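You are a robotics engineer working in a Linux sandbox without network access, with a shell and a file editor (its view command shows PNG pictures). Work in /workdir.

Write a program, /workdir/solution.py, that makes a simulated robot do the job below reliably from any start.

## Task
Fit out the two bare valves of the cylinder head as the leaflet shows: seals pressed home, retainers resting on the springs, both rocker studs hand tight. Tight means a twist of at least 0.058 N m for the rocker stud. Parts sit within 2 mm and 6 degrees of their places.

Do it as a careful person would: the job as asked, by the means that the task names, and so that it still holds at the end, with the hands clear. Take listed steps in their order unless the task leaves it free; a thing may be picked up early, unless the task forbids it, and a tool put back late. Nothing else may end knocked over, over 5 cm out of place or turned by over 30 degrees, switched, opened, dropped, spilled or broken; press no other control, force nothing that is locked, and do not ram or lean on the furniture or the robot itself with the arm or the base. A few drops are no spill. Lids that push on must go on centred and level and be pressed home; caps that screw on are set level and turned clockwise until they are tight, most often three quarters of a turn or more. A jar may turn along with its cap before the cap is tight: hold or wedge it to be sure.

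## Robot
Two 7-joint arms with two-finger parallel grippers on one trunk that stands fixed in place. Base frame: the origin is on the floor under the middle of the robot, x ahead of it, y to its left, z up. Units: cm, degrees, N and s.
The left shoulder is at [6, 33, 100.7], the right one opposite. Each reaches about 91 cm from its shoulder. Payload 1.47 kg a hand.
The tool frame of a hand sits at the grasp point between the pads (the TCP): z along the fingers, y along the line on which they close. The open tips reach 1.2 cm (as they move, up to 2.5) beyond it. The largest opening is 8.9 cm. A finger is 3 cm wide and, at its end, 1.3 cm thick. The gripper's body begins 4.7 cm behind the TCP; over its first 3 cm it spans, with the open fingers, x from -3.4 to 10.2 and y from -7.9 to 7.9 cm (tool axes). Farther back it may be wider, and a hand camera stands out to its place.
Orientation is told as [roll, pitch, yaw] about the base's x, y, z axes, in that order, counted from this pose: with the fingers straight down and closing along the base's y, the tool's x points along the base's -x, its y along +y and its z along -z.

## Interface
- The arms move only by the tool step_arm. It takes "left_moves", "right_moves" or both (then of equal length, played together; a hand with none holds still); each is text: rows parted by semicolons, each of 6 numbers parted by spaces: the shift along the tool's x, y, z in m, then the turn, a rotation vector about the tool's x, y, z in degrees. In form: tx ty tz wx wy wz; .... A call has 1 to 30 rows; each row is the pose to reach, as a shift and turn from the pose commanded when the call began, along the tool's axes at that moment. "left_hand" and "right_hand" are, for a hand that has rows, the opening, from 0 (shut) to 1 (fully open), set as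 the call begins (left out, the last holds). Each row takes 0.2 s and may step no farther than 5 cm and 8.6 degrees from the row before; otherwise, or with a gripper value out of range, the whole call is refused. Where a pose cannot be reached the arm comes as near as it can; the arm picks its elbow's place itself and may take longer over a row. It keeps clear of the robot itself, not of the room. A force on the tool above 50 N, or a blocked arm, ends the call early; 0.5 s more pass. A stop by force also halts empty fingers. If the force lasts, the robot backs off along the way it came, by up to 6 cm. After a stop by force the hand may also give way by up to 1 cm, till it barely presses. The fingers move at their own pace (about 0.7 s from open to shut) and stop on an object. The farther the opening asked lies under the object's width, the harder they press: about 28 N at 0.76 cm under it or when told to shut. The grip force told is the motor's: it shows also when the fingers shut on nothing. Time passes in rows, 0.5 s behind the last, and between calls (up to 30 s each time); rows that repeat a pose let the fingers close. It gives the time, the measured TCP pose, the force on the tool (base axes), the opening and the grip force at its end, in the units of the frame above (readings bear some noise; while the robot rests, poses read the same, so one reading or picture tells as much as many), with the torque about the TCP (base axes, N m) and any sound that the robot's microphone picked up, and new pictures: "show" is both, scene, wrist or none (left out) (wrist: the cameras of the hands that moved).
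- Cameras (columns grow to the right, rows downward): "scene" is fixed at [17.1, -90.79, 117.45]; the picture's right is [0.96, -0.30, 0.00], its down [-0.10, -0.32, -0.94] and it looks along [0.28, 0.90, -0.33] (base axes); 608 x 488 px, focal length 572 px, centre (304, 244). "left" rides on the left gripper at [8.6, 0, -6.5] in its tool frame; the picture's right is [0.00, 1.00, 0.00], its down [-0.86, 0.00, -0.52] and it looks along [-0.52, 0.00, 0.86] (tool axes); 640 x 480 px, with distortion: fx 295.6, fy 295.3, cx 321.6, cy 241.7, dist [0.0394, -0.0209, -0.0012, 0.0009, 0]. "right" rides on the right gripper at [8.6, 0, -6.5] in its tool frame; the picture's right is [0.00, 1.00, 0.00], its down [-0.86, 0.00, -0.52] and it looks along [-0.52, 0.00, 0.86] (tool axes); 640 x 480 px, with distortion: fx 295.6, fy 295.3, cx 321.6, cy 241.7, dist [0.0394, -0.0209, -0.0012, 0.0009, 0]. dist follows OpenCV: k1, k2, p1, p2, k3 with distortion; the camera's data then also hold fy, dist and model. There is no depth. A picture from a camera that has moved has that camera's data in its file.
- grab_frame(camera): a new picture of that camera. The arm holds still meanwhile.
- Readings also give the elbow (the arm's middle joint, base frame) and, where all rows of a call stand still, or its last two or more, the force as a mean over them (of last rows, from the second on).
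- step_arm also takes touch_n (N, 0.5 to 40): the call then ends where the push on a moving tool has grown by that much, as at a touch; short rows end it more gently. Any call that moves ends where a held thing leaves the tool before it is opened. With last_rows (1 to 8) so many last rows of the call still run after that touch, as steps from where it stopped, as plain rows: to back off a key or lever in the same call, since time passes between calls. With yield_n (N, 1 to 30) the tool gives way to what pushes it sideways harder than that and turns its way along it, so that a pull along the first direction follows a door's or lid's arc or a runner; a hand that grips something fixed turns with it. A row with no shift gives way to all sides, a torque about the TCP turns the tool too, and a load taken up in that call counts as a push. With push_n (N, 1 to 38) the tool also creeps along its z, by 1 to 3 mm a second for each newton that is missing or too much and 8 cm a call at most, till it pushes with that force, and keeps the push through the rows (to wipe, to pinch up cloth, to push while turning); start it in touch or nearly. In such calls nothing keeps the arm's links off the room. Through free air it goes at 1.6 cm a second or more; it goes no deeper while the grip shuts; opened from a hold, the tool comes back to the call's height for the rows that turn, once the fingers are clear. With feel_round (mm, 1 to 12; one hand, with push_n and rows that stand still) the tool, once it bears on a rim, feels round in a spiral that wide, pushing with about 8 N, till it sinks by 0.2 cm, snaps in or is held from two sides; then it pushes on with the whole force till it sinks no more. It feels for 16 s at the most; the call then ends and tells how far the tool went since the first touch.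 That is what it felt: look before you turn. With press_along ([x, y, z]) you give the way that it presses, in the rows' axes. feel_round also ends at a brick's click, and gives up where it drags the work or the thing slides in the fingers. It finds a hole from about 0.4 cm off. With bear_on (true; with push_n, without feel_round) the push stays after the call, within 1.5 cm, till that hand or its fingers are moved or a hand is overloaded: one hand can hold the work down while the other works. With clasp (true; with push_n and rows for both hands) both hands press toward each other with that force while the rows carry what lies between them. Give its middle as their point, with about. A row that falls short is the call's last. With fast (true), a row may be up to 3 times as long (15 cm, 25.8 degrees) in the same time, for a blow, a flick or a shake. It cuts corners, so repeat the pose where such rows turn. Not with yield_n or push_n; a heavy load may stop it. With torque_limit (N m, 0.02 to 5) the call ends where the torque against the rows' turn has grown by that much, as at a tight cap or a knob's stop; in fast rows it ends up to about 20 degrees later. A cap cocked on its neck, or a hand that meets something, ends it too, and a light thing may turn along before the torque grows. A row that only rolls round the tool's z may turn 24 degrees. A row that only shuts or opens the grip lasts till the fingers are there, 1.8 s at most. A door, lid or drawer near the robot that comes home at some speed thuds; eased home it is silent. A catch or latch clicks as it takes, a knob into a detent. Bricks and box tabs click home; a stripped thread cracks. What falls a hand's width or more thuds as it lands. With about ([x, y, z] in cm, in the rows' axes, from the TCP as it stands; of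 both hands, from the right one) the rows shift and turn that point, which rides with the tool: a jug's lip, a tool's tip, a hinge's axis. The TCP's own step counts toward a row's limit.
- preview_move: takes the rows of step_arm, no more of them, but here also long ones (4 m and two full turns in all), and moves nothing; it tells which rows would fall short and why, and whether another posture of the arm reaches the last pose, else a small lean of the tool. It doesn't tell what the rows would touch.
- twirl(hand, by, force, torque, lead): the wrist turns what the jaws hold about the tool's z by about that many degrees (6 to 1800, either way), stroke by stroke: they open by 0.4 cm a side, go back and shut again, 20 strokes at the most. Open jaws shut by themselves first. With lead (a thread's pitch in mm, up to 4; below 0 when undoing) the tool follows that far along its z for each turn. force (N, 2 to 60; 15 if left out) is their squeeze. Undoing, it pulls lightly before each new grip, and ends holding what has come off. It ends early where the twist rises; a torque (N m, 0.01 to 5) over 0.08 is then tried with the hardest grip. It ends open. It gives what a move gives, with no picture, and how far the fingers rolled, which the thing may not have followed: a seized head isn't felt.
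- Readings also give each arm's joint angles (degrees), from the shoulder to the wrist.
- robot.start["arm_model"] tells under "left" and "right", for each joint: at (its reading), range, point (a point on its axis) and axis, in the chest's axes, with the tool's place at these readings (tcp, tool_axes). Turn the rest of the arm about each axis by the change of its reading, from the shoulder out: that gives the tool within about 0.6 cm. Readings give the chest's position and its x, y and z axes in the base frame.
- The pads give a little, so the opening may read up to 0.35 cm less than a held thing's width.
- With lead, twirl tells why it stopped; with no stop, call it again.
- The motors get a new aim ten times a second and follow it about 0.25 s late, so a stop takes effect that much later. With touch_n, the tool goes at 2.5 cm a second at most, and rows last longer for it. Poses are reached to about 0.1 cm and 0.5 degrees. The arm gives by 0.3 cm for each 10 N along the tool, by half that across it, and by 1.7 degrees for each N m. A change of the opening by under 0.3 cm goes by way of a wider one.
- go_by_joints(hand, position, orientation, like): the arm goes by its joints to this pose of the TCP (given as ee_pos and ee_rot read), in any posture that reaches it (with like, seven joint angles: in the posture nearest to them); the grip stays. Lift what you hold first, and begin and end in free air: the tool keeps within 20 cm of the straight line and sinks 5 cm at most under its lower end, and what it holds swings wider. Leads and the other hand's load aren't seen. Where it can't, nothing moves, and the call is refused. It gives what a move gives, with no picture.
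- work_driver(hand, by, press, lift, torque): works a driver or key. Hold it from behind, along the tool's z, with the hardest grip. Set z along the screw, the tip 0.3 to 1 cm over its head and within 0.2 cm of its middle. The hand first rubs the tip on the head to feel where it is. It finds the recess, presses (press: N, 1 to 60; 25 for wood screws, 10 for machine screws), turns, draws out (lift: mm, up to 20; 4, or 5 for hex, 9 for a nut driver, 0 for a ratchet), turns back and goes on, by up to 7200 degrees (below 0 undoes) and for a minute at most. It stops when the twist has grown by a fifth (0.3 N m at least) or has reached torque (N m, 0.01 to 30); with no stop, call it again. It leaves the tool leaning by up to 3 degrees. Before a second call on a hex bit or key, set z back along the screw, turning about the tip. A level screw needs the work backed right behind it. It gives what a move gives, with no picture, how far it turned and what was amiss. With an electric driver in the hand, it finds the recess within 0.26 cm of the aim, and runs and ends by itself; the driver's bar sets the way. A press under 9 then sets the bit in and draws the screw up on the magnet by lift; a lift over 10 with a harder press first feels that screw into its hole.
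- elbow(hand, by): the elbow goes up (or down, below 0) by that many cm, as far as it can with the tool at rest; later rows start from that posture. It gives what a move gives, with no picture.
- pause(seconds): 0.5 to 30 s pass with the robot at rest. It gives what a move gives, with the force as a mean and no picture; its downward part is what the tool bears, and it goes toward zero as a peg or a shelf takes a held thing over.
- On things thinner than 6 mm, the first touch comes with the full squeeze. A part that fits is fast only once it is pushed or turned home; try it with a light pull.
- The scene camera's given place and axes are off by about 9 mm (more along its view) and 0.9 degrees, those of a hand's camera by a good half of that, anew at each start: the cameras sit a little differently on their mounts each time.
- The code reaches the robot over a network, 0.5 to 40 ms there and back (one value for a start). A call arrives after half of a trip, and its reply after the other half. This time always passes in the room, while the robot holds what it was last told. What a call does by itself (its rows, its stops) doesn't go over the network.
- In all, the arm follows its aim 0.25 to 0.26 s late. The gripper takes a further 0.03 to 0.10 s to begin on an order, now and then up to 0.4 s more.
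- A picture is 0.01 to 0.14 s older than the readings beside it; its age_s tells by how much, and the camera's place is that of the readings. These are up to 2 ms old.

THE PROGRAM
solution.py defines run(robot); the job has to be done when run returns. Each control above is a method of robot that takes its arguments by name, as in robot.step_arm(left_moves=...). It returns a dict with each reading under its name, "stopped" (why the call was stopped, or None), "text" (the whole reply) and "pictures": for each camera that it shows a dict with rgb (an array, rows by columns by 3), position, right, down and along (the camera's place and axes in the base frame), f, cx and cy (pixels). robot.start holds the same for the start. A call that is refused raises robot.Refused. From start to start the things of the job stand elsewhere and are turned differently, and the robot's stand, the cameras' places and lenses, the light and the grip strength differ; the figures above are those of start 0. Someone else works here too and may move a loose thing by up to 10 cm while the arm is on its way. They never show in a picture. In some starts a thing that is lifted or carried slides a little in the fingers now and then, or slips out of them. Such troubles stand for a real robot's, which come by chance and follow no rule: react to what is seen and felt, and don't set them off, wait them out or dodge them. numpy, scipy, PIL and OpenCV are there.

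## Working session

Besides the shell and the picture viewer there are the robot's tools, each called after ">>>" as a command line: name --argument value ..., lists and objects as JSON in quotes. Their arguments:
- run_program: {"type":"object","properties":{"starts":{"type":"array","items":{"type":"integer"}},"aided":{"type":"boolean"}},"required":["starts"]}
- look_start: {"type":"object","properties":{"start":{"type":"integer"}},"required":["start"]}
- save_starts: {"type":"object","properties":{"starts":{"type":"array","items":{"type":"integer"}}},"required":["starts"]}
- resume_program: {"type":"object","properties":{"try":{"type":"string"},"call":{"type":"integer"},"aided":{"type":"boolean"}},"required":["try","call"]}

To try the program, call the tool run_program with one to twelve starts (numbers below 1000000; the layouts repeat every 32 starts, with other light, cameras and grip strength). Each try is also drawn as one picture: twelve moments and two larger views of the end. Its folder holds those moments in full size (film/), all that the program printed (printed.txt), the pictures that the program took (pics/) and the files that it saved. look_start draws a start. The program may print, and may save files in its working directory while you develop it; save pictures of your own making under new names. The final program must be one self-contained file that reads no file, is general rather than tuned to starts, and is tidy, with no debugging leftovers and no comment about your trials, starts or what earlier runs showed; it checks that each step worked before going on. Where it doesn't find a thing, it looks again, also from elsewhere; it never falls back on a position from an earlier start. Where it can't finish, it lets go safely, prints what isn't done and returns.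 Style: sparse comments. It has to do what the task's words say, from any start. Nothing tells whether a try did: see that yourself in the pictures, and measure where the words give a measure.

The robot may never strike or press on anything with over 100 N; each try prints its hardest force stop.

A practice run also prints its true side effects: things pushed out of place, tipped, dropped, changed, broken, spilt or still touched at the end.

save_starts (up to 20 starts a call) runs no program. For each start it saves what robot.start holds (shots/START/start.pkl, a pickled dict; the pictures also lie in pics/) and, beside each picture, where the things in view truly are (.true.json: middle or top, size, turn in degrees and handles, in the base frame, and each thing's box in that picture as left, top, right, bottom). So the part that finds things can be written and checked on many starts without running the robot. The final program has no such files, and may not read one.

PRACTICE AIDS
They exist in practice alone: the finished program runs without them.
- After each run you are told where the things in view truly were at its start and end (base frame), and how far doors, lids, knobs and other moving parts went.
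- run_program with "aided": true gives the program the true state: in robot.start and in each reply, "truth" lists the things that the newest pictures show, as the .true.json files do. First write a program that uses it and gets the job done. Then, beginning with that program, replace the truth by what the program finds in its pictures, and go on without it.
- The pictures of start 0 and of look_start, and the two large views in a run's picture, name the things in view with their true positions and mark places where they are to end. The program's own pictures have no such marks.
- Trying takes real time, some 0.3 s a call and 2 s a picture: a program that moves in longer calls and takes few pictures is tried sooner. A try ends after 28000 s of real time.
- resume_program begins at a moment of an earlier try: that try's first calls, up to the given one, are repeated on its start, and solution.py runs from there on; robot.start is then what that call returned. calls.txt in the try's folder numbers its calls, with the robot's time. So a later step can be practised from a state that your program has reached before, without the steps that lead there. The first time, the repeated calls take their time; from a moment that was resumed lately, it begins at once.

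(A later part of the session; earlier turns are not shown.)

>>> run_program --starts '[322,332,335,343,344,346,350,351]' --aided true

```text
start 322: the program ran to its end; ended at 893 s after 428 calls; force stops 0; side effects: none; picture: runs/037_start322/film.png
truly, at the start (base frame, cm): brass spring seat middle [43.5, 17.2, 76.0], turned 90.0 degrees; black valve spring middle [49.0, -1.8, 75.5], turned 161.0 degrees; silver spring retainer middle [43.5, -8.9, 75.8], turned 90.0 degrees; brass spring seat middle [43.4, 9.4, 75.3], turned 95.0 degrees; black valve spring middle [34.1, -17.7, 75.5], turned -18.0 degrees; silver spring retainer middle [43.5, -13.5, 75.8], turned 90.0 degrees; red spring shim middle [43.5, 22.0, 75.7], turned 90.0 degrees; black guide plate middle [44.7, -25.9, 76.4], turned -87.0 degrees; blue stem seal middle [38.1, 1.8, 73.7], turned -135.0 degrees; rocker stud middle [48.0, 6.2, 75.9], turned 91.0 degrees; blue stem seal middle [50.4, 11.4, 73.7], turned -55.0 degrees; rocker stud middle [50.7, -9.9, 75.9], turned 136.0 degrees; white mailer right inner wall middle [47.5, 51.6, 73.1], turned to -0.0 degrees (shut 90.0, open 0.0)
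truly, at the end (base frame, cm): brass spring seat middle [60.6, -0.7, 84.6], turned 60.0 degrees; black valve spring middle [60.6, -0.8, 86.9], turned -148.0 degrees; silver spring retainer middle [60.6, -0.7, 89.4], turned -150.0 degrees; brass spring seat middle [60.5, 4.0, 84.7], turned 75.0 degrees; black valve spring middle [60.6, 4.0, 87.1], turned 53.0 degrees; silver spring retainer middle [60.6, 4.0, 89.5], turned 80.0 degrees; red spring shim middle [60.5, 4.0, 84.3], turned 127.0 degrees; black guide plate middle [66.2, 1.6, 87.0], turned -90.0 degrees; blue stem seal middle [60.5, 4.0, 86.0], turned -146.0 degrees; rocker stud middle [65.1, 4.0, 88.2], turned 126.0 degrees; blue stem seal middle [60.5, -0.8, 86.0], turned 14.0 degrees; rocker stud middle [65.1, -0.8, 88.2], turned -156.0 degrees; black cover nut middle [55.8, -72.3, 82.7], turned -90.0 degrees; black cover nut middle [57.5, -63.4, 82.7], turned -90.0 degrees; gold pump cover middle [57.5, -67.9, 81.4], turned -90.0 degrees; black cover nut middle [59.3, -72.3, 82.7], turned -90.0 degrees
truly, parts that move: white mailer right inner wall turns from 90 (shut) to 0 (open) degrees: -0 at the start, -0 to -0 on the way, -0 at the end; white mailer front wall turns from 90 (shut) to 0 (open) degrees: 0 at the start, 0 to 0 on the way, 0 at the end; white mailer right front ear turns from 90 (shut) to 0 (open) degrees: -0 at the start, -0 to -0 on the way, -0 at the end; white mailer right outer wall turns from 90 (shut) to 0 (open) degrees: -0 at the start, -0 to -0 on the way, -0 at the end
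done: fit the shim
done: fit the guide plate
done: fit the left seat
done: fit the right seat
done: fit the left stud
done: fit the right stud
done: screw in the left stud
done: screw in the right stud
the left stud holds a twist of 0.16 N m
done: tighten the left stud
the right stud holds a twist of 0.14 N m
done: tighten the right stud
the fingers missed the seal
the right arm fell short
done: fit the left seal
done: fit the right seal
done: fit the left spring
done: fit the right spring
done: fit the left retainer
done: fit the right retainer

start 332: the program ran to its end; ended at 1447 s after 619 calls; force stops 0; side effects: none; picture: runs/037_start332/film.png
truly, at the start (base frame, cm): brass spring seat middle [38.5, 22.2, 76.0], turned 90.0 degrees; black valve spring middle [31.3, 26.5, 75.5], turned 57.0 degrees; silver spring retainer middle [38.5, -3.9, 75.8], turned 90.0 degrees; brass spring seat middle [38.5, 11.8, 75.5], turned 112.0 degrees; black valve spring middle [31.9, 7.2, 75.5], turned 49.0 degrees; silver spring retainer middle [37.9, -10.4, 75.1], turned 88.0 degrees; red spring shim middle [38.5, 27.0, 75.7], turned 90.0 degrees; black guide plate middle [39.3, -22.2, 76.4], turned -90.0 degrees; blue stem seal middle [46.1, 0.2, 73.7], turned 123.0 degrees; rocker stud middle [45.4, 2.0, 73.8], turned 89.0 degrees; blue stem seal middle [44.1, -17.2, 73.7], turned -87.0 degrees; rocker stud middle [39.3, -30.4, 75.9], turned 138.0 degrees; white mailer right inner wall middle [42.5, 56.6, 73.1], turned to -0.0 degrees (shut 90.0, open 0.0); green stem seal box middle [57.5, 52.5, 73.9], turned -95.0 degrees; white mailer right wall top middle [42.5, 60.0, 73.1], turned to -0.0 degrees (shut 90.0, open 0.0); white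 mailer right outer wall middle [42.5, 63.5, 73.1], turned to -0.0 degrees (shut 90.0, open 0.0)
truly, at the end (base frame, cm): brass spring seat middle [55.5, 4.3, 84.6], turned -139.0 degrees; black valve spring middle [55.5, 9.0, 87.1], turned 106.0 degrees; silver spring retainer middle [55.4, 4.3, 89.4], turned 120.0 degrees; brass spring seat middle [55.5, 8.9, 84.7], turned 96.0 degrees; black valve spring middle [55.4, 4.3, 86.9], turned 37.0 degrees; silver spring retainer middle [55.5, 9.0, 89.5], turned 58.0 degrees; red spring shim middle [55.5, 8.9, 84.3], turned 126.0 degrees; black guide plate middle [61.2, 6.6, 87.0], turned -90.0 degrees; blue stem seal middle [55.5, 9.0, 86.0], turned 55.0 degrees; rocker stud middle [60.1, 9.0, 88.2], turned -70.0 degrees; blue stem seal middle [55.5, 4.2, 86.0], turned -27.0 degrees; rocker stud middle [60.1, 4.2, 88.2], turned -41.0 degrees; black cover nut middle [50.8, -67.3, 82.7], turned -90.0 degrees; gold pump cover middle [52.5, -62.9, 81.4], turned -90.0 degrees; blue gear housing middle [52.5, -62.9, 79.2], turned -90.0 degrees; white mailer right front ear middle [34.3, 64.8, 73.1], turned to -0.0 degrees (shut 90.0, open 0.0)
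truly, parts that move: white mailer right inner wall turns from 90 (shut) to 0 (open) degrees: -0 at the start, -0 to -0 on the way, -0 at the end; white mailer right wall top turns from 90 (shut) to 0 (open) degrees: -0 at the start, -0 to -0 on the way, -0 at the end; white mailer right outer wall turns from 90 (shut) to 0 (open) degrees: -0 at the start, -0 to -0 on the way, -0 at the end; white mailer right front ear turns from 90 (shut) to 0 (open) degrees: -0 at the start, -0 to -0 on the way, -0 at the end; white mailer front wall turns from 90 (shut) to 0 (open) degrees: 0 at the start, 0 to 0 on the way, 0 at the end
done: fit the shim
done: fit the guide plate
done: fit the left seat
the seat slipped from the fingers
done: fit the right seat
the stud slipped from the fingers
done: fit the left stud
the stud is not where it was
done: fit the right stud
done: screw in the left stud
done: screw in the right stud
the left stud holds a twist of 0.21 N m
done: tighten the left stud
the right stud holds a twist of 0.11 N m
done: tighten the right stud
done: fit the left seal
the left arm fell short
done: fit the right seal
done: fit the left spring
done: fit the right spring
done: fit the left retainer
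done: fit the right retainer

start 335: the program ran to its end; ended at 1436 s after 583 calls; force stops 0; side effects: none; picture: runs/037_start335/film.png
truly, at the start (base frame, cm): brass spring seat middle [38.5, 12.2, 76.0], turned 90.0 degrees; black valve spring middle [29.5, -23.0, 75.5], turned -78.0 degrees; silver spring retainer middle [38.7, -11.8, 75.1], turned 90.0 degrees; brass spring seat middle [39.3, 4.0, 75.3], turned 91.0 degrees; black valve spring middle [43.2, -24.5, 75.5], turned 68.0 degrees; silver spring retainer middle [38.5, -18.5, 75.8], turned 90.0 degrees; red spring shim middle [38.5, 17.0, 75.7], turned 90.0 degrees; black guide plate middle [39.3, -32.2, 76.4], turned -90.0 degrees; blue stem seal middle [29.7, 10.9, 73.7], turned 124.0 degrees; rocker stud middle [31.5, -14.9, 75.9], turned 140.0 degrees; blue stem seal middle [47.7, -1.4, 74.1], turned -66.0 degrees; rocker stud middle [43.7, -12.3, 75.9], turned -117.0 degrees; valve gear leaflet middle [83.1, -8.4, 98.3], turned -90.0 degrees
truly, at the end (base frame, cm): brass spring seat middle [55.5, -5.8, 84.6], turned 108.0 degrees; black valve spring middle [55.6, -1.1, 87.1], turned -128.0 degrees; silver spring retainer middle [55.6, -1.1, 89.5], turned 102.0 degrees; brass spring seat middle [55.5, -1.0, 84.7], turned -9.0 degrees; black valve spring middle [55.5, -5.8, 86.9], turned -161.0 degrees; silver spring retainer middle [55.5, -5.8, 89.4], turned 130.0 degrees; black guide plate middle [61.3, -3.3, 87.0], turned -90.0 degrees; blue stem seal middle [55.5, -1.0, 86.0], turned 65.0 degrees; rocker stud middle [60.1, -1.0, 88.2], turned -157.0 degrees; rocker stud middle [60.1, -5.8, 88.2], turned -106.0 degrees; black cover nut middle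 [52.5, -68.4, 82.7], turned -90.0 degrees; black cover nut middle [50.8, -77.3, 82.7], turned -90.0 degrees; gold pump cover middle [52.5, -72.9, 81.4], turned -90.0 degrees; black cover nut middle [54.3, -77.3, 82.7], turned -90.0 degrees; blue gear housing middle [52.5, -72.9, 79.2], turned -90.0 degrees; white mailer front wall middle [34.2, 65.0, 73.1], turned to 0.0 degrees (shut 90.0, open 0.0)
truly, parts that move: white mailer front wall turns from 90 (shut) to 0 (open) degrees: 0 at the start, 0 to 0 on the way, 0 at the end; white mailer back wall turns from 90 (shut) to 0 (open) degrees: -0 at the start, -0 to -0 on the way, -0 at the end; white mailer right front ear turns from 90 (shut) to 0 (open) degrees: -0 at the start, -0 to -0 on the way, -0 at the end; white mailer right inner wall turns from 90 (shut) to 0 (open) degrees: -0 at the start, -0 to -0 on the way, -0 at the end; white mailer left front ear turns from 90 (shut) to 0 (open) degrees: -0 at the start, -0 to -0 on the way, -0 at the end; white mailer left outer wall turns from 90 (shut) to 0 (open) degrees: -0 at the start, -0 to -0 on the way, -0 at the end
done: fit the shim
done: fit the guide plate
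done: fit the left seat
done: fit the right seat
done: fit the left stud
the stud is not where it was
the stud is not where it was
the stud is not where it was
the stud is not where it was
the stud is not where it was
the stud is not where it was
done: fit the right stud
done: screw in the left stud
done: screw in the right stud
the left stud holds a twist of 0.16 N m
done: tighten the left stud
the right stud holds a twist of 0.20 N m
done: tighten the right stud
done: fit the left seal
done: fit the right seal
done: fit the left spring
done: fit the right spring
done: fit the left retainer
done: fit the right retainer

start 343: the program ran to its end; ended at 1007 s after 459 calls; force stops 0; side effects: none; picture: runs/037_start343/film.png
truly, at the start (base frame, cm): brass spring seat middle [48.5, 27.2, 76.0], turned 90.0 degrees; black valve spring middle [39.3, 8.1, 75.5], turned 69.0 degrees; silver spring retainer middle [48.5, 1.1, 75.8], turned 90.0 degrees; brass spring seat middle [48.5, 22.6, 76.0], turned 90.0 degrees; black valve spring middle [42.6, -10.2, 75.5], turned -156.0 degrees; silver spring retainer middle [48.5, -3.5, 75.8], turned 90.0 degrees; red spring shim middle [48.5, 32.0, 75.7], turned 90.0 degrees; black guide plate middle [49.2, -16.7, 76.4], turned -80.0 degrees; blue stem seal middle [52.3, 7.8, 73.9], turned -89.0 degrees; rocker stud middle [41.5, 13.2, 73.8], turned 79.0 degrees; blue stem seal middle [38.6, 21.7, 73.7], turned 136.0 degrees; rocker stud middle [41.3, -20.6, 75.9], turned 12.0 degrees; white mailer right inner wall middle [52.5, 61.6, 73.1], turned to -0.0 degrees (shut 90.0, open 0.0); white mailer right wall top middle [52.5, 65.0, 73.1], turned to -0.0 degrees (shut 90.0, open 0.0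)
truly, at the end (base frame, cm): brass spring seat middle [65.5, 9.3, 84.6], turned 62.0 degrees; black valve spring middle [65.5, 9.2, 86.9], turned -173.0 degrees; silver spring retainer middle [65.5, 9.1, 89.4], turned 83.0 degrees; brass spring seat middle [65.5, 13.9, 84.7], turned 60.0 degrees; black valve spring middle [65.4, 14.0, 87.1], turned -86.0 degrees; silver spring retainer middle [65.5, 13.9, 89.5], turned 119.0 degrees; black guide plate middle [71.2, 11.6, 87.0], turned -89.0 degrees; rocker stud middle [70.1, 9.2, 88.2], turned -150.0 degrees; rocker stud middle [70.1, 14.0, 88.2], turned -167.0 degrees; white mailer right front ear middle [44.3, 69.8, 73.1], turned to -0.0 degrees (shut 90.0, open 0.0); white mailer front wall middle [44.2, 80.0, 73.1], turned to 0.0 degrees (shut 90.0, open 0.0); white mailer right outer wall middle [52.5, 68.5, 73.1], turned to -0.0 degrees (shut 90.0, open 0.0); white mailer right wall top middle [52.5, 65.0, 73.1], turned to -0.0 degrees (shut 90.0, open 0.0); gold pump cover middle [62.5, -57.9, 81.4], turned -90.0 degrees; white mailer right inner wall middle [52.5, 61.6, 73.1], turned to -0.0 degrees (shut 90.0, open 0.0); black cover nut middle [62.5, -53.4, 82.7], turned -90.0 degrees
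truly, parts that move: white mailer right inner wall turns from 90 (shut) to 0 (open) degrees: -0 at the start, -0 to -0 on the way, -0 at the end; white mailer right wall top turns from 90 (shut) to 0 (open) degrees: -0 at the start, -0 to -0 on the way, -0 at the end; white mailer right front ear turns from 90 (shut) to 0 (open) degrees: -0 at the start, -0 to -0 on the way, -0 at the end; white mailer front wall turns from 90 (shut) to 0 (open) degrees: 0 at the start, 0 to 0 on the way, 0 at the end; white mailer right outer wall turns from 90 (shut) to 0 (open) degrees: -0 at the start, -0 to -0 on the way, -0 at the end
done: fit the shim
done: fit the guide plate
done: fit the left seat
done: fit the right seat
done: fit the left stud
done: fit the right stud
done: screw in the left stud
done: screw in the right stud
the left stud holds a twist of 0.25 N m
done: tighten the left stud
the right stud holds a twist of 0.27 N m
done: tighten the right stud
done: fit the left seal
the left arm fell short
the fingers missed the seal
done: fit the right seal
done: fit the left spring
done: fit the right spring
done: fit the left retainer
done: fit the right retainer

start 344: the program ran to its end; ended at 1087 s after 503 calls; force stops 0; side effects: none; picture: runs/037_start344/film.png
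truly, at the start (base frame, cm): brass spring seat middle [43.5, 27.2, 76.0], turned 90.0 degrees; black valve spring middle [38.1, 16.2, 75.5], turned -119.0 degrees; silver spring retainer middle [43.5, 1.1, 75.8], turned 90.0 degrees; brass spring seat middle [43.5, 22.6, 76.0], turned 90.0 degrees; black valve spring middle [38.1, -10.3, 75.5], turned -51.0 degrees; silver spring retainer middle [43.9, -9.1, 75.1], turned 83.0 degrees; red spring shim middle [43.5, 32.0, 75.7], turned 90.0 degrees; black guide plate middle [44.5, -17.8, 76.4], turned -92.0 degrees; blue stem seal middle [38.4, 9.7, 73.7], turned -136.0 degrees; rocker stud middle [40.7, -24.1, 75.9], turned -101.0 degrees; blue stem seal middle [51.4, -2.6, 73.7], turned -118.0 degrees; rocker stud middle [47.3, 15.3, 75.9], turned -50.0 degrees
truly, at the end (base frame, cm): brass spring seat middle [60.5, 9.3, 84.6], turned 59.0 degrees; black valve spring middle [60.6, 14.0, 87.1], turned -93.0 degrees; silver spring retainer middle [60.6, 14.0, 89.5], turned 118.0 degrees; black valve spring middle [60.6, 9.2, 86.9], turned 119.0 degrees; silver spring retainer middle [60.6, 9.3, 89.4], turned 54.0 degrees; black guide plate middle [66.2, 11.6, 87.0], turned -90.0 degrees; blue stem seal middle [60.5, 9.2, 86.0], turned 55.0 degrees; rocker stud middle [65.1, 14.0, 88.2], turned 19.0 degrees; rocker stud middle [65.1, 9.2, 88.2], turned 29.0 degrees; black cover nut middle [55.8, -62.3, 82.7], turned -90.0 degrees; black cover nut middle [59.3, -62.3, 82.7], turned -90.0 degrees; gold pump cover middle [57.5, -57.9, 81.4], turned -90.0 degrees; white mailer right front ear middle [39.3, 69.8, 73.1], turned to -0.0 degrees (shut 90.0, open 0.0); black cover nut middle [57.5, -53.4, 82.7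], turned -90.0 degrees; white mailer right outer wall middle [47.5, 68.5, 73.1], turned to -0.0 degrees (shut 90.0, open 0.0); white mailer right wall top middle [47.5, 65.0, 73.1], turned to -0.0 degrees (shut 90.0, open 0.0)
truly, parts that move: white mailer right front ear turns from 90 (shut) to 0 (open) degrees: -0 at the start, -0 to -0 on the way, -0 at the end; white mailer right outer wall turns from 90 (shut) to 0 (open) degrees: -0 at the start, -0 to -0 on the way, -0 at the end; white mailer right wall top turns from 90 (shut) to 0 (open) degrees: -0 at the start, -0 to -0 on the way, -0 at the end; white mailer right inner wall turns from 90 (shut) to 0 (open) degrees: -0 at the start, -0 to -0 on the way, -0 at the end; white mailer front wall turns from 90 (shut) to 0 (open) degrees: 0 at the start, 0 to 0 on the way, 0 at the end
done: fit the shim
done: fit the guide plate
done: fit the left seat
done: fit the right seat
done: fit the left stud
done: fit the right stud
done: screw in the left stud
done: screw in the right stud
the left stud holds a twist of 0.25 N m
done: tighten the left stud
the right stud holds a twist of 0.17 N m
done: tighten the right stud
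done: fit the left seal
done: fit the right seal
the spring slipped from the fingers
done: fit the left spring
done: fit the right spring
done: fit the left retainer
done: fit the right retainer

start 346: the program ran to its end; ended at 1019 s after 464 calls; force stops 0; side effects: none; picture: runs/037_start346/film.png
truly, at the start (base frame, cm): brass spring seat middle [43.5, 7.2, 76.0], turned 90.0 degrees; black valve spring middle [36.9, -1.2, 75.5], turned 101.0 degrees; silver spring retainer middle [43.6, -17.2, 75.4], turned 87.0 degrees; brass spring seat middle [43.6, 0.0, 75.7], turned 87.0 degrees; black valve spring middle [50.1, 14.4, 75.5], turned 3.0 degrees; silver spring retainer middle [43.5, -23.5, 75.8], turned 90.0 degrees; red spring shim middle [43.5, 12.0, 75.7], turned 90.0 degrees; black guide plate middle [44.3, -37.2, 76.4], turned -90.0 degrees; blue stem seal middle [38.8, -10.7, 73.7], turned -82.0 degrees; rocker stud middle [35.3, -28.5, 75.9], turned 157.0 degrees; blue stem seal middle [52.6, -11.9, 73.9], turned -69.0 degrees; rocker stud middle [48.2, -13.4, 75.9], turned 92.0 degrees
truly, at the end (base frame, cm): brass spring seat middle [60.5, -10.7, 84.6], turned 121.0 degrees; black valve spring middle [60.5, -10.7, 86.9], turned 91.0 degrees; silver spring retainer middle [60.4, -10.6, 89.4], turned 84.0 degrees; brass spring seat middle [60.6, -6.0, 84.7], turned 77.0 degrees; black valve spring middle [60.5, -6.1, 87.1], turned -133.0 degrees; silver spring retainer middle [60.5, -6.0, 89.5], turned -150.0 degrees; red spring shim middle [60.5, -6.0, 84.3], turned 125.0 degrees; black guide plate middle [66.2, -8.4, 87.0], turned -90.0 degrees; blue stem seal middle [60.5, -6.0, 86.0], turned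 -115.0 degrees; rocker stud middle [65.1, -6.0, 88.2], turned -140.0 degrees; blue stem seal middle [60.5, -10.8, 86.0], turned -64.0 degrees; rocker stud middle [65.1, -10.8, 88.2], turned 122.0 degrees; white mailer left front ear middle [39.3, 70.3, 73.1], turned to -0.0 degrees (shut 90.0, open 0.0); black cover nut middle [55.8, -82.3, 82.7], turned -90.0 degrees; gold pump cover middle [57.5, -77.9, 81.4], turned -90.0 degrees; white mailer front wall middle [39.2, 60.0, 73.1], turned to 0.0 degrees (shut 90.0, open 0.0)
truly, parts that move: white mailer left front ear turns from 90 (shut) to 0 (open) degrees: -0 at the start, -0 to -0 on the way, -0 at the end; white mailer front wall turns from 90 (shut) to 0 (open) degrees: 0 at the start, 0 to 0 on the way, 0 at the end; white mailer left outer wall turns from 90 (shut) to 0 (open) degrees: -0 at the start, -0 to -0 on the way, -0 at the end; white mailer right inner wall turns from 90 (shut) to 0 (open) degrees: -0 at the start, -0 to -0 on the way, -0 at the end; white mailer right wall top turns from 90 (shut) to 0 (open) degrees: -0 at the start, -0 to -0 on the way, -0 at the end; white mailer right outer wall turns from 90 (shut) to 0 (open) degrees: -0 at the start, -0 to -0 on the way, -0 at the end; white mailer right front ear turns from 90 (shut) to 0 (open) degrees: -0 at the start, -0 to -0 on the way, -0 at the end
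done: fit the shim
done: fit the guide plate
done: fit the left seat
done: fit the right seat
done: fit the left stud
done: fit the right stud
done: screw in the left stud
done: screw in the right stud
the left stud holds a twist of 0.18 N m
done: tighten the left stud
the right stud holds a twist of 0.12 N m
done: tighten the right stud
done: fit the left seal
done: fit the right seal
done: fit the left spring
done: fit the right spring
done: fit the left retainer
done: fit the right retainer

start 350: the program ran to its end; ended at 983 s after 497 calls; force stops 0; side effects: none; picture: runs/037_start350/film.png
truly, at the start (base frame, cm): brass spring seat middle [53.5, 17.2, 76.0], turned 90.0 degrees; black valve spring middle [45.2, 1.7, 75.5], turned -111.0 degrees; silver spring retainer middle [53.5, -8.9, 75.8], turned 90.0 degrees; brass spring seat middle [53.6, 6.3, 75.3], turned 102.0 degrees; black valve spring middle [45.7, 11.5, 75.5], turned 49.0 degrees; silver spring retainer middle [53.5, -13.5, 75.8], turned 90.0 degrees; red spring shim middle [53.5, 22.0, 75.7], turned 90.0 degrees; black guide plate middle [54.3, -27.2, 76.4], turned -90.0 degrees; blue stem seal middle [53.6, -18.2, 75.3], turned -47.0 degrees; rocker stud middle [47.7, -4.9, 75.9], turned -133.0 degrees; blue stem seal middle [61.4, 3.6, 73.7], turned -140.0 degrees; rocker stud middle [58.3, -12.6, 75.9], turned -9.0 degrees
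truly, at the end (base frame, cm): brass spring seat middle [70.6, -0.8, 84.6], turned 63.0 degrees; black valve spring middle [70.5, 3.9, 87.1], turned -176.0 degrees; silver spring retainer middle [70.5, 3.9, 89.5], turned 120.0 degrees; brass spring seat middle [70.5, 3.9, 84.7], turned 111.0 degrees; black valve spring middle [70.6, -0.7, 86.9], turned 79.0 degrees; silver spring retainer middle [70.6, -0.7, 89.4], turned 64.0 degrees; red spring shim middle [70.6, 3.9, 84.3], turned 128.0 degrees; black guide plate middle [76.2, 1.6, 87.0], turned -90.0 degrees; rocker stud middle [75.1, 4.0, 88.2], turned -89.0 degrees; blue stem seal middle [70.5, -0.8, 86.0], turned -129.0 degrees; rocker stud middle [75.1, -0.8, 88.2], turned 13.0 degrees; white mailer front wall middle [49.2, 70.0, 73.1], turned to 0.0 degrees (shut 90.0, open 0.0); white mailer right front ear middle [49.3, 59.7, 73.1], turned to -0.0 degrees (shut 90.0, open 0.0); white mailer left front ear middle [49.3, 80.3, 73.1], turned to -0.0 degrees (shut 90.0, open 0.0); white mailer middle [57.5, 70.0, 73.1], turned -90.0 degrees; white mailer right outer wall middle [57.5, 58.5, 73.1], turned to -0.0 degrees (shut 90.0, open 0.0)
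truly, parts that move: white mailer front wall turns from 90 (shut) to 0 (open) degrees: 0 at the start, 0 to 0 on the way, 0 at the end; white mailer right front ear turns from 90 (shut) to 0 (open) degrees: -0 at the start, -0 to -0 on the way, -0 at the end; white mailer left front ear turns from 90 (shut) to 0 (open) degrees: -0 at the start, -0 to -0 on the way, -0 at the end; white mailer right inner wall turns from 90 (shut) to 0 (open) degrees: -0 at the start, -0 to -0 on the way, -0 at the end; white mailer right wall top turns from 90 (shut) to 0 (open) degrees: -0 at the start, -0 to -0 on the way, -0 at the end; white mailer right outer wall turns from 90 (shut) to 0 (open) degrees: -0 at the start, -0 to -0 on the way, -0 at the end
done: fit the shim
done: fit the guide plate
done: fit the left seat
done: fit the right seat
done: fit the left stud
done: fit the right stud
done: screw in the left stud
done: screw in the right stud
the left stud holds a twist of 0.15 N m
done: tighten the left stud
the right stud holds a twist of 0.14 N m
done: tighten the right stud
the left arm fell short
done: fit the left seal
done: fit the right seal
done: fit the left spring
done: fit the right spring
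done: fit the left retainer
done: fit the right retainer

start 351: the program ran to its end; ended at 1813 s after 653 calls; force stops 0; side effects: none; picture: runs/037_start351/film.png
truly, at the start (base frame, cm): brass spring seat middle [33.5, 12.2, 76.0], turned 90.0 degrees; black valve spring middle [39.7, -0.8, 74.5], turned -88.0 degrees; silver spring retainer middle [33.5, -11.3, 75.2], turned 84.0 degrees; brass spring seat middle [34.2, 5.4, 75.6], turned 97.0 degrees; black valve spring middle [26.6, -20.7, 75.5], turned -34.0 degrees; silver spring retainer middle [33.5, -18.5, 75.8], turned 90.0 degrees; red spring shim middle [33.5, 17.0, 75.7], turned 90.0 degrees; black guide plate middle [34.5, -31.1, 76.4], turned -70.0 degrees; blue stem seal middle [38.0, -22.3, 73.7], turned -6.0 degrees; rocker stud middle [27.2, -11.6, 75.9], turned -55.0 degrees; blue stem seal middle [37.9, -26.2, 73.9], turned 60.0 degrees; rocker stud middle [28.1, -41.5, 75.9], turned -63.0 degrees; green stem seal box middle [52.5, 42.5, 73.9], turned -95.0 degrees; valve gear leaflet middle [78.9, -9.0, 98.3], turned -90.0 degrees; white mailer right inner wall middle [37.5, 46.6, 73.1], turned to -0.0 degrees (shut 90.0, open 0.0); white mailer right wall top middle [37.5, 50.0, 73.1], turned to -0.0 degrees (shut 90.0, open 0.0)
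truly, at the end (base frame, cm): brass spring seat middle [50.5, -1.0, 84.7], turned 73.0 degrees; black valve spring middle [39.7, -0.8, 74.5], turned -88.0 degrees; silver spring retainer middle [33.5, -11.3, 75.2], turned 84.0 degrees; brass spring seat middle [50.5, -5.7, 84.6], turned 83.0 degrees; black valve spring middle [26.6, -20.7, 75.5], turned -34.0 degrees; silver spring retainer middle [33.5, -18.5, 75.8], turned 90.0 degrees; red spring shim middle [50.5, -1.0, 84.3], turned 110.0 degrees; black guide plate middle [56.2, -3.4, 87.0], turned -91.0 degrees; blue stem seal middle [50.5, -1.0, 86.0], turned 132.0 degrees; rocker stud middle [55.1, -5.8, 88.2], turned 14.0 degrees; blue stem seal middle [32.4, 62.7, 74.2], turned -22.0 degrees; rocker stud middle [55.1, -1.0, 88.2], turned -10.0 degrees; black cover nut middle [47.5, -68.4, 82.7], turned -90.0 degrees; black cover nut middle [45.7, -77.3, 82.7], turned -90.0 degrees; gold pump cover middle [47.5, -73.0, 81.4], turned -90.0 degrees; black cover nut middle [49.2, -77.3, 82.7], turned -90.0 degrees
truly, parts that move: white mailer right inner wall turns from 90 (shut) to 0 (open) degrees: -0 at the start, -0 to -0 on the way, -0 at the end; white mailer right wall top turns from 90 (shut) to 0 (open) degrees: -0 at the start, -0 to -0 on the way, -0 at the end; white mailer back wall turns from 90 (shut) to 0 (open) degrees: -0 at the start, -0 to -0 on the way, -0 at the end; white mailer front wall turns from 90 (shut) to 0 (open) degrees: 0 at the start, 0 to 0 on the way, 0 at the end; white mailer left outer wall turns from 90 (shut) to 0 (open) degrees: -0 at the start, -0 to -0 on the way, -0 at the end; white mailer right front ear turns from 90 (shut) to 0 (open) degrees: -0 at the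 start, -0 to -0 on the way, -0 at the end; white mailer right outer wall turns from 90 (shut) to 0 (open) degrees: -0 at the start, -0 to -0 on the way, 0 at the end; white mailer right front ear turns from 90 (shut) to 0 (open) degrees: 0 at the start, 0 to 0 on the way, 0 at the end
done: fit the shim
done: fit the guide plate
done: fit the left seat
done: fit the right seat
the stud slipped from the fingers
done: fit the left stud
done: fit the right stud
done: screw in the left stud
done: screw in the right stud
the left stud holds a twist of 0.18 N m
done: tighten the left stud
the right stud holds a twist of 0.22 N m
done: tighten the right stud
done: fit the left seal
the seal slipped from the fingers
the seal is not where it was
the fingers missed the seal
the fingers missed the seal
the fingers missed the seal
the seal is not where it was
the fingers missed the seal
the fingers missed the seal
the fingers missed the seal
not done: fit the right seal, fit the left spring, fit the right spring, fit the left retainer, fit the right retainer
```

```bash
cd /workdir; grep -h -B7 -A6 "SHORT" runs/037_start322/dev.txt runs/037_start332/dev.txt runs/037_start343/dev.txt runs/037_start350/dev.txt | cut -c1-260
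```

```text
312  665 pick off [ 0.05  0.06 -0.03] False
313  666 grip 1.75/1.74 28.3 [-0.1, -0.7, 0.2]
316  671 held seal h2 s0.92 d [-0.03  0.01  0.02] at [-0.06  8.06  6.35] l0.2 ERR [-0.06  0.06 -0.01] l1
319  674   low [ 0.06 -0.06  4.6 ]   [0.0, -0.4, -0.4] T [ 0.1  -0.05  4.61] l0
324  680   low [-0.04  0.04  0.93]  as was asked; the commanded pose now lies on  [-3.1, 0.2, -0.6] T [0.   0.05 0.91] l1
325  682   low [-0.08  0.04 -0.07]  snap [-13.9, -4.8, 19.1] T [0.   0.05 0.01] l0
326  684 release [0.06 0.08 0.11] [-0.3, -0.1, 0.3] 3.05
327  686 SHORT [ 0.14 -0.23 -1.42] 3.0 [-0.3, 0.1, -0.4] t: 685.5
left_ee_pos: [38.13, 67.0, 104.42]
left_ee_rot: [-0.1, 0.0, 175.9]
left_force: [0.5, 0.6, 0.0]
left_torque: [-0.04, 0.01, -0.02]
left_finger_gap: 8.87
left_finger_force: 0.1
--
525 1266 pick off [-0.01 -0.04 -0.04] False
526 1267 grip 1.85/1.74 27.7 [0.3, -0.1, 0.5]
529 1272 held seal h8 s0.93 d [-0.05 -0.03  0.04] at [-0.08  3.36  6.32] l0.2 ERR [ 0.02  0.05 -0.04] l3
531 1274   low [ 0.04 -0.02  4.71]   [0.1, -0.5, -0.4] T [-0.1  -0.02  4.61] l3
536 1280   low [0.08 0.01 1.73]  as was asked; the commanded pose now lies on  [1.5, 0.2, -0.7] T [ 0.   -0.02  1.81] l3
537 1282   low [ 0.11 -0.04 -0.02]  snap [-6.2, 4.3, 20.2] T [ 0.01 -0.02  0.01] l0
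538 1284 release [ 0.08  0.08 -0.14] [0.2, 0.4, 0.3] 3.0
539 1285 SHORT [-0.31 -0.06 -1.28] 2.9999 [0.4, -0.9, -0.6] t: 1284.8
left_ee_pos: [54.79, 3.43, 93.89]
left_ee_rot: [0.0, 0.2, 60.3]
left_force: [0.4, -0.9, -0.6]
left_torque: [-0.02, 0.05, 0.02]
left_finger_gap: 3.0
left_finger_force: 0.0
--
327  704 grip 1.72/1.74 27.9 [0.3, 0.0, 0.6]
330  710 held seal h3 s0.83 d [-0.01  0.01 -0.04] at [0.07 3.29 6.4 ] l0.2 ERR [ 0.17 -0.01 -0.06] l2
331  712   low [-0.11 -0.03  4.69]   [-0.2, -0.3, -0.1] T [-0.2  -0.02  4.71] l2
333  715   low [ 0.05 -0.04  2.78]  as was asked; the commanded pose now lies on  [3.6, -0.9, -1.0] T [ 0.   -0.02  2.81] l2
334  719   low [ 0.1  -0.02  0.05] ank and bears again, or is held from two side  [-0.1, 0.7, 2.2] T [ 0.02 -0.01  0.11] l3
335  721   low [ 0.14  0.13 -0.1 ]   [-9.0, 5.6, 19.2] T [ 0.02 -0.01  0.01] l3
336  722 release [ 0.06 -0.16 -0.15] [1.2, -1.5, 0.9] 3.05
337  724 SHORT [ 0.14  0.1  -1.29] 2.9998 [0.3, -0.2, -0.3] t: 723.5
left_ee_pos: [63.55, 8.91, 94.06]
left_ee_rot: [-0.3, -39.8, 11.6]
left_force: [0.3, -0.2, -0.3]
left_torque: [0.04, 0.0, 0.01]
left_finger_gap: 3.05
left_finger_force: 0.0
--
376  741 pick off [ 0.06 -0.1  -0.01] False
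377  742 grip 1.83/1.74 28.1 [-0.2, 1.5, 0.2]
380  746 held seal h6 s0.95 d [ 0.04 -0.03  0.02] at [0.02 7.94 6.34] l0.5 ERR [-0.07  0.03 -0.02] l3
381  748   low [-0.01 -0.03  4.73]   [0.1, 0.8, -0.8] T [ 0.1  -0.05  4.81] l3
384  751   low [-0.05  0.06  1.9 ]  as was asked; the commanded pose now lies on  [-0.1, 1.3, 0.4] T [ 0.   -0.05  2.01] l2
385  753   low [-0.11 -0.07 -0.28]  snap [-8.5, 5.1, 17.8] T [0.   0.05 0.01] l0
386  755 release [ 0.11  0.04 -0.02] [-0.9, -0.2, -0.7] 2.99
387  756 SHORT [ 0.05 -0.11 -1.45] 3.0 [-0.5, -0.1, -0.1] t: 756.4
left_ee_pos: [71.08, 3.64, 93.8]
left_ee_rot: [-0.2, 12.8, 160.1]
left_force: [-0.5, -0.1, -0.1]
left_torque: [0.05, -0.02, 0.05]
left_finger_gap: 2.99
left_finger_force: 0.1
```

```bash
cd /workdir; sed -n '/fit the left seal/,$p' runs/037_start351/dev.txt | cut -c1-200; echo; sed -n '/fit the left stud/,/fit the right stud/p' runs/037_start335/dev.txt | cut -c1-200
```

```text
402  915 !! done: fit the left seal
402  915 plan == seal [-12.7 -17.2 -10.3] left b122 e1.7/0.8 c25.0(8.1,4.4,2.8) t33 gap0.7 way5 REST [-16.  38. -10.]
410  967 pick seal h3 s1.11 d [ 0.08 -0.1   0.01] at [-13.23 -16.9  -10.36] l86.3 ERR [ 0.    0.03 -0.01] l90
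412  971 pick off [0.01 0.09 0.03] False
413  972 grip 1.67/1.74 27.8 [-0.8, 1.3, -0.3]
417  983 !! the seal slipped from the fingers
436 1024 placed seat h6 s1.15 d [-0.02  0.03  0.  ] at [-0.02  3.25  0.  ] l0.5 ERR [-0.02 -0.06 -0.01] l0
436 1024 placed seal h6 s0.20 d [-0.02  0.    0.  ] at [-0.03  3.21  1.05] l0.9 ERR [-0.02 -4.78 -0.01] l0
436 1024 placed spring h6 s0.16 d [-0.06 -0.16  0.03] at [0.47 8.43 0.49] l19.0 ERR [10.74 -0.41 12.59] l90
436 1024 survey [6, 4, 15, 14, 4, 3, 3, 6, 13, 14, 4, 7] [50.44 -9.02 84.2 ] ring0.98 iner0.48 iner0.44 seal0.57 ring0.62
436 1024 plan == seal [ -9.6 -18.7 -10.1] left b114 e1.2/-0.1 c16.3(1.7,4.5,0.4) t42 gap1.3 way5 REST [-16.  38. -10.]
438 1058 left hand would fall short: row 8, 13 (row 8: the arm would meet the other arm; short by 5.5 cm and 101.0 degrees; another posture of the arm reaches the last pose)
439 1058 left hand would fall short: row 8 (row 8: the arm would meet the other arm; short by 5.5 cm and 101.0 degrees; another posture of the arm reaches the last pose)
439 1058 plan == seal [ -9.6 -18.7 -10.1] left b105 e0.6/0.1 c20.8(4.8,3.5,2.8) t33 gap1.3 way5 REST [-16.  38. -10.]
442 1094 pick seal h3 s0.58 d [0.51 1.79 0.01] at [ -9.79 -16.91 -10.37] l72.3 ERR [ -9.09 -24.91 -11.94] l0
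442 1094 !! the seal is not where it was
462 1141 placed seat h2 s1.15 d [-0.02  0.03 -0.01] at [-0.02  3.24 -0.01] l0.5 ERR [-0.02 -0.06 -0.02] l0
462 1141 placed seal h2 s0.22 d [-0.04 -0.03 -0.05] at [-0.04  3.18  1.  ] l0.3 ERR [-0.04 -4.82 -0.06] l0
462 1141 survey [2, 4, 10, 15, 3, 5, 8, 6, 15, 14, 6, 7] [50.43 -9.02 84.2 ] ring0.90 ring0.68 iner0.45 seal0.51 iner0.39
462 1141 plan == seal [ -9.6 -19.1 -10.2] left b114 e1.1/0.2 c21.0(3.6,4.5,3.2) t43 gap1.3 way5 REST [-16.  38. -10.]
468 1184 pick seal h2 s0.67 d [ 0.44 -0.04 -0.  ] at [ -9.84 -19.14 -10.45] l71.1 ERR [ -9.15 -27.1  -12.01] l0
470 1188 pick off [ 0.04 -0.05  0.04] False
471 1190 grip 0.32/1.74 28.1 [5.4, -16.9, -0.4]
473 1195 !! the fingers missed the seal
492 1240 placed seat h1 s1.15 d [ 0.    0.03 -0.  ] at [-0.    3.25 -0.  ] l0.7 ERR [ 0.   -0.06 -0.01] l0
492 1240 placed seal h1 s0.19 d [ 0.01 -0.03 -0.06] at [0.01 3.18 0.99] l0.4 ERR [ 0.01 -4.81 -0.07] l0
492 1240 survey [1, 4, 11, 15, 2, 3, 3, 4, 13, 15, 4, 5] [50.43 -9.02 84.19] ring0.90 ring0.68 iner0.47 iner0.45 seal0.53
492 1240 plan == seal [ -9.6  16.8 -10.1] right b105 e1.2/0.2 c15.7(1.1,4.7,0.5) t40 gap1.3 way5 REST [-16.  38. -10.]
494 1274 pick seal h3 s0.49 d [0.51 0.05 0.01] at [ -9.77  16.82 -10.45] l64.7 ERR [ -9.1    8.85 -11.94] l0
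497 1279 pick off [-0.14  0.14  0.16] True
498 1281 grip 0.00/1.74 21.4 [-1.7, 1.4, 2.0]
500 1285 !! the fingers missed the seal
520 1331 placed seat h3 s1.13 d [-0.    0.04  0.01] at [-0.    3.25  0.01] l0.5 ERR [-0.   -0.05 -0.  ] l0
520 1331 placed seal h3 s0.17 d [-0.   -0.04 -0.13] at [-0.    3.17  0.92] l0.7 ERR [-0.   -4.82 -0.14] l0
520 1331 survey [3, 4, 14, 11, 2, 4, 2, 2, 11, 9, 1, 1] [50.43 -9.03 84.2 ] ring0.90 ring0.68 iner0.52 iner0.46 seal0.49
520 1331 plan == seal [ -9.4  16.8 -10.1] right b105 e0.6/-0.1 c18.6(4.8,3.4,0.3) t36 gap1.3 way5 REST [-16.  38. -10.]
527 1378 pick seal h2 s0.53 d [0.31 0.04 0.03] at [ -9.76  16.9  -10.3 ] l71.0 ERR [ -9.06   8.89 -11.86] l0
530 1384 pick off [-0.07 -0.03  0.06] True
531 1385 grip 0.00/1.74 20.7 [0.4, -0.1, -0.5]
533 1390 !! the fingers missed the seal
550 1432 placed seat h7 s1.15 d [-0.02  0.04  0.02] at [-0.02  3.25  0.02] l0.1 ERR [-0.02 -0.05  0.01] l0
550 1432 placed seal h7 s0.22 d [-0.04  0.   -0.03] at [-0.05  3.22  1.02] l0.6 ERR [-0.04 -4.78 -0.04] l0
550 1432 placed spring h7 s0.13 d [-0.06 -0.1   0.13] at [0.47 8.29 0.54] l15.5 ERR [10.74 -0.35 12.69] l90
550 1432 survey [7, 4, 14, 13, 6, 3, 3, 5, 13, 15, 5, 6] [50.43 -9.03 84.2 ] ring0.97 iner0.46 iner0.44 seal0.55 ring0.67
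550 1432 plan == seal [ -9.6 -18.6 -10.1] left b105 e0.7/-0.0 c20.3(3.8,3.8,3.0) t33 gap1.3 way5 REST [-16.  38. -10.]
552 1466 pick seal h3 s0.61 d [ 0.47  1.68 -0.  ] at [ -9.84 -16.88 -10.36] l72.5 ERR [ -9.13 -24.87 -11.93] l0
552 1466 !! the seal is not where it was
570 1510 placed seat h2 s1.14 d [-0.01  0.03 -0.02] at [-0.01  3.25 -0.02] l0.5 ERR [-0.01 -0.06 -0.03] l0
570 1510 placed seal h2 s0.21 d [-0.01 -0.03 -0.03] at [-0.02  3.18  1.02] l0.5 ERR [-0.01 -4.81 -0.04] l0
570 1510 survey [2, 6, 10, 15, 3, 5, 7, 6, 14, 16, 6, 7] [50.43 -9.03 84.2 ] ring0.90 ring0.68 iner0.46 seal0.55 iner0.43
570 1510 plan == seal [ -9.4  16.8 -10.1] right b105 e1.2/0.0 c15.7(2.0,3.9,0.4) t37 gap1.3 way5 REST [-16.  38. -10.]
572 1544 pick seal h2 s0.46 d [-0.44  0.4  -0.01] at [-10.59  17.26 -10.34] l72.5 ERR [ -9.88   9.25 -11.92] l0
575 1549 pick off [-0.03 -0.04  0.04] False
576 1550 grip 0.01/1.74 22.8 [0.4, -1.0, 1.4]
578 1555 !! the fingers missed the seal
597 1600 placed seat h4 s1.15 d [0.   0.03 0.  ] at [-0.    3.24  0.  ] l0.6 ERR [ 0.   -0.06 -0.01] l0
597 1600 placed seal h4 s0.23 d [-0.09 -0.01 -0.12] at [-0.1   3.21  0.93] l0.4 ERR [-0.09 -4.79 -0.13] l0
597 1600 survey [4, 4, 15, 13, 4, 3, 3, 2, 15, 11, 4, 1] [50.43 -9.03 84.2 ] ring0.92 ring0.69 iner0.48 iner0.44 seal0.57
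597 1600 plan == seal [ -9.6 -18.1 -10.1] left b105 e1.2/-0.0 c18.8(2.0,4.1,3.0) t38 gap1.3 way5 REST [-16.  38. -10.]
599 1634 pick seal h3 s0.53 d [ 0.27 -0.98 -0.  ] at [-10.04 -19.05 -10.45] l64.9 ERR [ -9.37 -27.05 -11.94] l0
602 1639 pick off [ 0.   -0.04  0.05] False
603 1640 grip 0.00/1.74 21.9 [-0.1, 0.7, -1.0]
605 1644 !! the fingers missed the seal
624 1688 placed seat h1 s1.13 d [-0.    0.03  0.01] at [-0.01  3.24  0.01] l0.5 ERR [-0.   -0.06  0.  ] l0
624 1688 placed seal h1 s0.17 d [-0.02 -0.04 -0.13] at [-0.02  3.17  0.92] l0.9 ERR [-0.02 -4.82 -0.14] l0
624 1688 survey [1, 1, 9, 11, 2, 2, 4, 2, 10, 14, 3, 3] [50.43 -9.03 84.21] ring0.92 ring0.67 iner0.51 iner0.47 seal0.49
624 1688 plan == seal [ -9.5  19.1 -10.1] right b105 e0.6/-0.1 c18.6(4.8,4.1,0.3) t42 gap1.3 way5 REST [-16.  38. -10.]
626 1722 pick seal h1 s0.53 d [-0.06  0.11 -0.01] at [-10.19  19.19 -10.4 ] l63.3 ERR [ -9.53  11.17 -11.87] l0
628 1726 pick off [-0.03 -0.02 -0.03] False
629 1727 grip 0.03/1.74 23.0 [-0.3, 0.5, -0.3]
631 1732 !! the fingers missed the seal
649 1775 placed seat h6 s1.14 d [-0.02  0.04  0.01] at [-0.02  3.25  0.01] l0.3 ERR [-0.02 -0.05 -0.  ] l0
649 1775 placed seal h6 s0.20 d [-0.06  0.02 -0.12] at [-0.06  3.24  0.93] l0.2 ERR [-0.06 -4.76 -0.13] l0
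649 1775 placed spring h6 s0.14 d [-0.08 -0.1   0.11] at [0.47 8.33 0.53] l16.7 ERR [10.72 -0.34 12.67] l90
649 1775 survey [6, 5, 14, 12, 6, 3, 6, 4, 15, 15, 4, 3] [50.43 -9.04 84.21] ring0.96 iner0.48 iner0.44 seal0.57 ring0.61
653 1812 !! not done: fit the right seal, fit the left spring, fit the right spring, fit the left retainer, fit the right retainer
653 1812 end real 2596 cpu 1170

103  212 !! done: fit the left stud
103  212 plan == stud [-11.8  -3.3  -8.2] right b0 e4.5/0.5 c1.0(0.2,0.8,0.1) t0 gap1.3 way2 
105  216 pick stud h4 s0.23 d [-0.01 -0.02  0.  ] at [-11.8   -3.28 -11.17] l0.3 ERR [0.02 0.03 0.05] l0
105  216 !! the stud is not where it was
124  260 placed stud h4 s0.59 d [-0.01 -0.    0.  ] at [4.52 7.94 2.15] l1.3 ERR [-0.01 -0.05 -0.02] l0
124  260 placed seat h4 s1.17 d [-0.03  0.02 -0.05] at [-0.02  7.98  0.1 ] l1.9 ERR [-0.03 -0.02 -0.01] l0
124  260 placed seat h4 s1.15 d [-0.03  0.03 -0.03] at [-0.02  3.24 -0.03] l0.9 ERR [-0.03 -0.06 -0.04] l0
124  260 placed guide plate h4 s0.78 d [-0.07  0.04 -0.  ] at [4.54 5.62 2.19] l0.2 ERR [-0.17 -0.07 -0.  ] l0
124  260 survey [4, 2, 11, 14, 4, 3, 2, 2, 11, 10, 3, 1] [55.45 -8.98 84.2 ] seal1.05 seal0.96 ring0.97 ring0.93 stud0.83 iner0.51 iner0.50
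124  260 plan == stud [-11.8  -3.3  -8.3] right b0 e4.5/0.5 c1.4(0.2,0.8,0.1) t0 gap1.3 way2 
129  289 pick stud h4 s0.22 d [-0.03 -0.18 -0.  ] at [-11.8   -3.46 -11.19] l0.4 ERR [ 0.01 -0.14  0.03] l0
129  289 !! the stud is not where it was
146  332 placed stud h4 s0.39 d [ 0.01 -0.02  0.01] at [4.56 7.95 2.16] l1.1 ERR [ 0.01 -0.06 -0.02] l0
146  332 placed seat h4 s1.16 d [-0.02  0.01 -0.08] at [-0.02  7.98  0.07] l1.6 ERR [-0.02 -0.03 -0.04] l0
146  332 placed seat h4 s1.15 d [-0.03  0.05  0.  ] at [-0.03  3.27  0.  ] l0.3 ERR [-0.03 -0.03 -0.01] l0
146  332 placed guide plate h4 s0.78 d [ 0.03  0.05 -0.  ] at [4.63 5.63 2.2 ] l0.1 ERR [-0.07 -0.07 -0.  ] l0
146  332 placed stud h4 s0.04 d [-0.01 -0.02 -0.03] at [4.57 3.18 2.12] l0.5 ERR [-0.01 -4.8  -0.05] l0
146  332 survey [4, 6, 12, 14, 5, 8, 3, 4, 15, 15, 6, 7] [55.45 -8.98 84.2 ] seal1.01 seal1.00 ring0.91 ring0.86 iner0.51 iner0.46 stud0.79
146  332 plan == stud [-11.8  -3.3  -8.3] right b0 e4.5/0.5 c1.3(0.2,0.7,0.1) t0 gap1.3 way2 
151  372 pick stud h4 s0.19 d [0.05 0.04 0.  ] at [-11.75  -3.24 -11.18] l0.3 ERR [0.06 0.08 0.04] l0
151  372 !! the stud is not where it was
170  418 placed stud h5 s0.38 d [-0.    0.   -0.01] at [4.56 7.95 2.14] l0.7 ERR [-0.   -0.04 -0.03] l0
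170  418 placed seat h5 s1.18 d [-0.02  0.03 -0.08] at [-0.01  8.    0.07] l1.8 ERR [-0.02 -0.01 -0.04] l0
170  418 placed seat h5 s1.17 d [-0.02  0.04 -0.01] at [-0.02  3.25 -0.01] l0.3 ERR [-0.02 -0.05 -0.02] l0
170  418 placed guide plate h5 s0.77 d [ 0.03  0.04 -0.01] at [4.63 5.63 2.19] l0.1 ERR [-0.07 -0.07 -0.01] l0
170  418 placed stud h5 s0.02 d [-0.04 -0.   -0.11] at [4.56 3.21 2.04] l0.2 ERR [-0.04 -4.79 -0.14] l0
170  418 survey [5, 7, 14, 16, 6, 8, 6, 3, 15, 11, 6, 3] [55.45 -8.98 84.2 ] seal1.01 seal0.98 ring0.88 ring0.87 stud0.82 iner0.43 iner0.42
170  418 plan == stud [-11.8  -3.2  -8.3] right b0 e4.5/0.5 c1.3(0.2,0.8,0.1) t0 gap1.3 way2 
173  455 pick stud h4 s0.26 d [0.01 0.03 0.  ] at [-11.78  -3.22 -11.18] l0.4 ERR [0.04 0.08 0.05] l0
173  455 !! the stud is not where it was
191  498 placed stud h5 s0.45 d [-0.   -0.01  0.01] at [4.57 7.94 2.16] l0.7 ERR [-0.   -0.05 -0.01] l0
191  498 placed seat h5 s1.14 d [ 0.01  0.02 -0.02] at [0.01 7.99 0.13] l1.4 ERR [ 0.01 -0.02  0.02] l0
191  498 placed seat h5 s1.14 d [0.   0.04 0.  ] at [-0.    3.25  0.  ] l0.7 ERR [ 0.   -0.05 -0.01] l0
191  498 placed guide plate h5 s0.78 d [ 0.    0.05 -0.  ] at [4.6  5.63 2.2 ] l0.0 ERR [-0.1  -0.07 -0.  ] l0
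191  498 placed stud h5 s-0.01 d [-0.04  0.   -0.12] at [4.55 3.26 2.03] l0.8 ERR [-0.04 -4.78 -0.14] l0
191  498 survey [5, 5, 13, 15, 4, 6, 1, 4, 11, 15, 2, 5] [55.45 -8.98 84.21] seal1.04 seal0.98 ring0.91 ring0.88 iner0.44 stud0.86 iner0.40
191  498 plan == stud [-11.8  -3.3  -8.3] right b0 e4.5/0.5 c1.3(0.2,0.8,0.1) t0 gap1.3 way2 
196  537 pick stud h4 s0.24 d [-0.    0.01  0.  ] at [-11.81  -3.26 -11.17] l0.4 ERR [0.01 0.04 0.05] l0
196  537 !! the stud is not where it was
215  581 placed stud h4 s0.57 d [-0.01 -0.   -0.  ] at [4.52 7.94 2.15] l1.4 ERR [-0.01 -0.05 -0.03] l0
215  581 placed seat h4 s1.16 d [-0.02  0.02 -0.03] at [-0.02  7.98  0.12] l1.7 ERR [-0.02 -0.03  0.01] l0
215  581 placed seat h4 s1.14 d [-0.03  0.04 -0.01] at [-0.02  3.26 -0.01] l0.5 ERR [-0.03 -0.04 -0.02] l0
215  581 placed guide plate h4 s0.82 d [-0.09  0.04 -0.01] at [4.51 5.63 2.19] l0.0 ERR [-0.19 -0.07 -0.01] l0
215  581 placed stud h4 s0.07 d [ 0.01 -0.01  0.08] at [4.65 3.2  2.23] l0.8 ERR [ 0.01 -4.8   0.06] l0
215  581 survey [4, 2, 12, 14, 4, 3, 1, 2, 11, 11, 3, 1] [55.45 -8.98 84.21] seal1.05 seal0.94 ring0.93 ring0.93 iner0.49 iner0.47 stud0.80
215  581 plan == stud [-11.7  -3.2  -8.3] right b0 e4.5/0.5 c1.4(0.2,0.8,0.1) t0 gap1.3 way2 
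220  620 pick stud h4 s0.23 d [ 0.01 -0.26 -0.01] at [-11.75  -3.51 -11.18] l0.6 ERR [ 0.06 -0.18  0.04] l0
220  620 !! the stud is not where it was
238  664 placed stud h4 s0.40 d [ 0.01 -0.02  0.02] at [4.55 7.95 2.17] l1.3 ERR [ 0.01 -0.07 -0.  ] l0
238  664 placed seat h4 s1.17 d [-0.04  0.02 -0.09] at [-0.03  7.98  0.06] l1.5 ERR [-0.04 -0.03 -0.05] l0
238  664 placed seat h4 s1.16 d [-0.01  0.04  0.  ] at [-0.01  3.26  0.  ] l0.5 ERR [-0.01 -0.04 -0.01] l0
238  664 placed guide plate h4 s0.78 d [ 0.03  0.04 -0.  ] at [4.63 5.62 2.2 ] l0.1 ERR [-0.07 -0.08 -0.  ] l0
238  664 placed stud h4 s0.08 d [0.   0.04 0.  ] at [4.57 3.21 2.15] l1.1 ERR [ 0.   -4.75 -0.02] l0
238  664 survey [4, 6, 13, 14, 5, 9, 3, 4, 13, 15, 5, 7] [55.45 -8.99 84.21] seal1.01 seal0.98 ring0.90 ring0.85 iner0.51 iner0.46 stud0.80
238  664 plan == stud [-11.8  -3.3  -8.3] right b0 e4.5/0.5 c1.3(0.2,0.7,0.1) t0 gap1.3 way2 
243  704 pick stud h4 s0.30 d [-0.02 -0.06  0.  ] at [-11.8   -3.34 -11.18] l0.4 ERR [ 0.01 -0.02  0.04] l0
247  710 pick off [ 0.1   0.05 -0.07] False
248  711 grip 0.92/0.86 20.4 [-0.3, -0.5, 0.1]
251  716 held stud h3 s0.78 d [ 0.   -0.02 -0.01] at [4.56 3.17 3.52] l0.3 ERR [-0.06 -0.02  0.04] l0
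252  719   low [ 0.05 -0.01  0.77]   [-0.9, -0.5, -0.6] T [0.11 0.08 0.83] l0
254  721   low [-0.01 -0.    0.03]  as was asked; the commanded pose now lies on  [-0.2, 0.6, -0.1] T [ 0.01 -0.02  0.03] l0
255  727   low [ 0.01  0.03 -0.04] ank and bears again, or is held from two side  [0.4, 1.2, 0.0] T [0.04 0.   0.03] l0
256  728 release [0.04 0.02 0.05] [-0.2, -0.7, 0.1] 2.17
257  729 placed stud h6 s0.62 d [-0.01  0.01  0.02] at [4.59 3.2  2.17] l0.5 ERR [-0.01  0.03 -0.01] l0
257  729 !! done: fit the right stud
```

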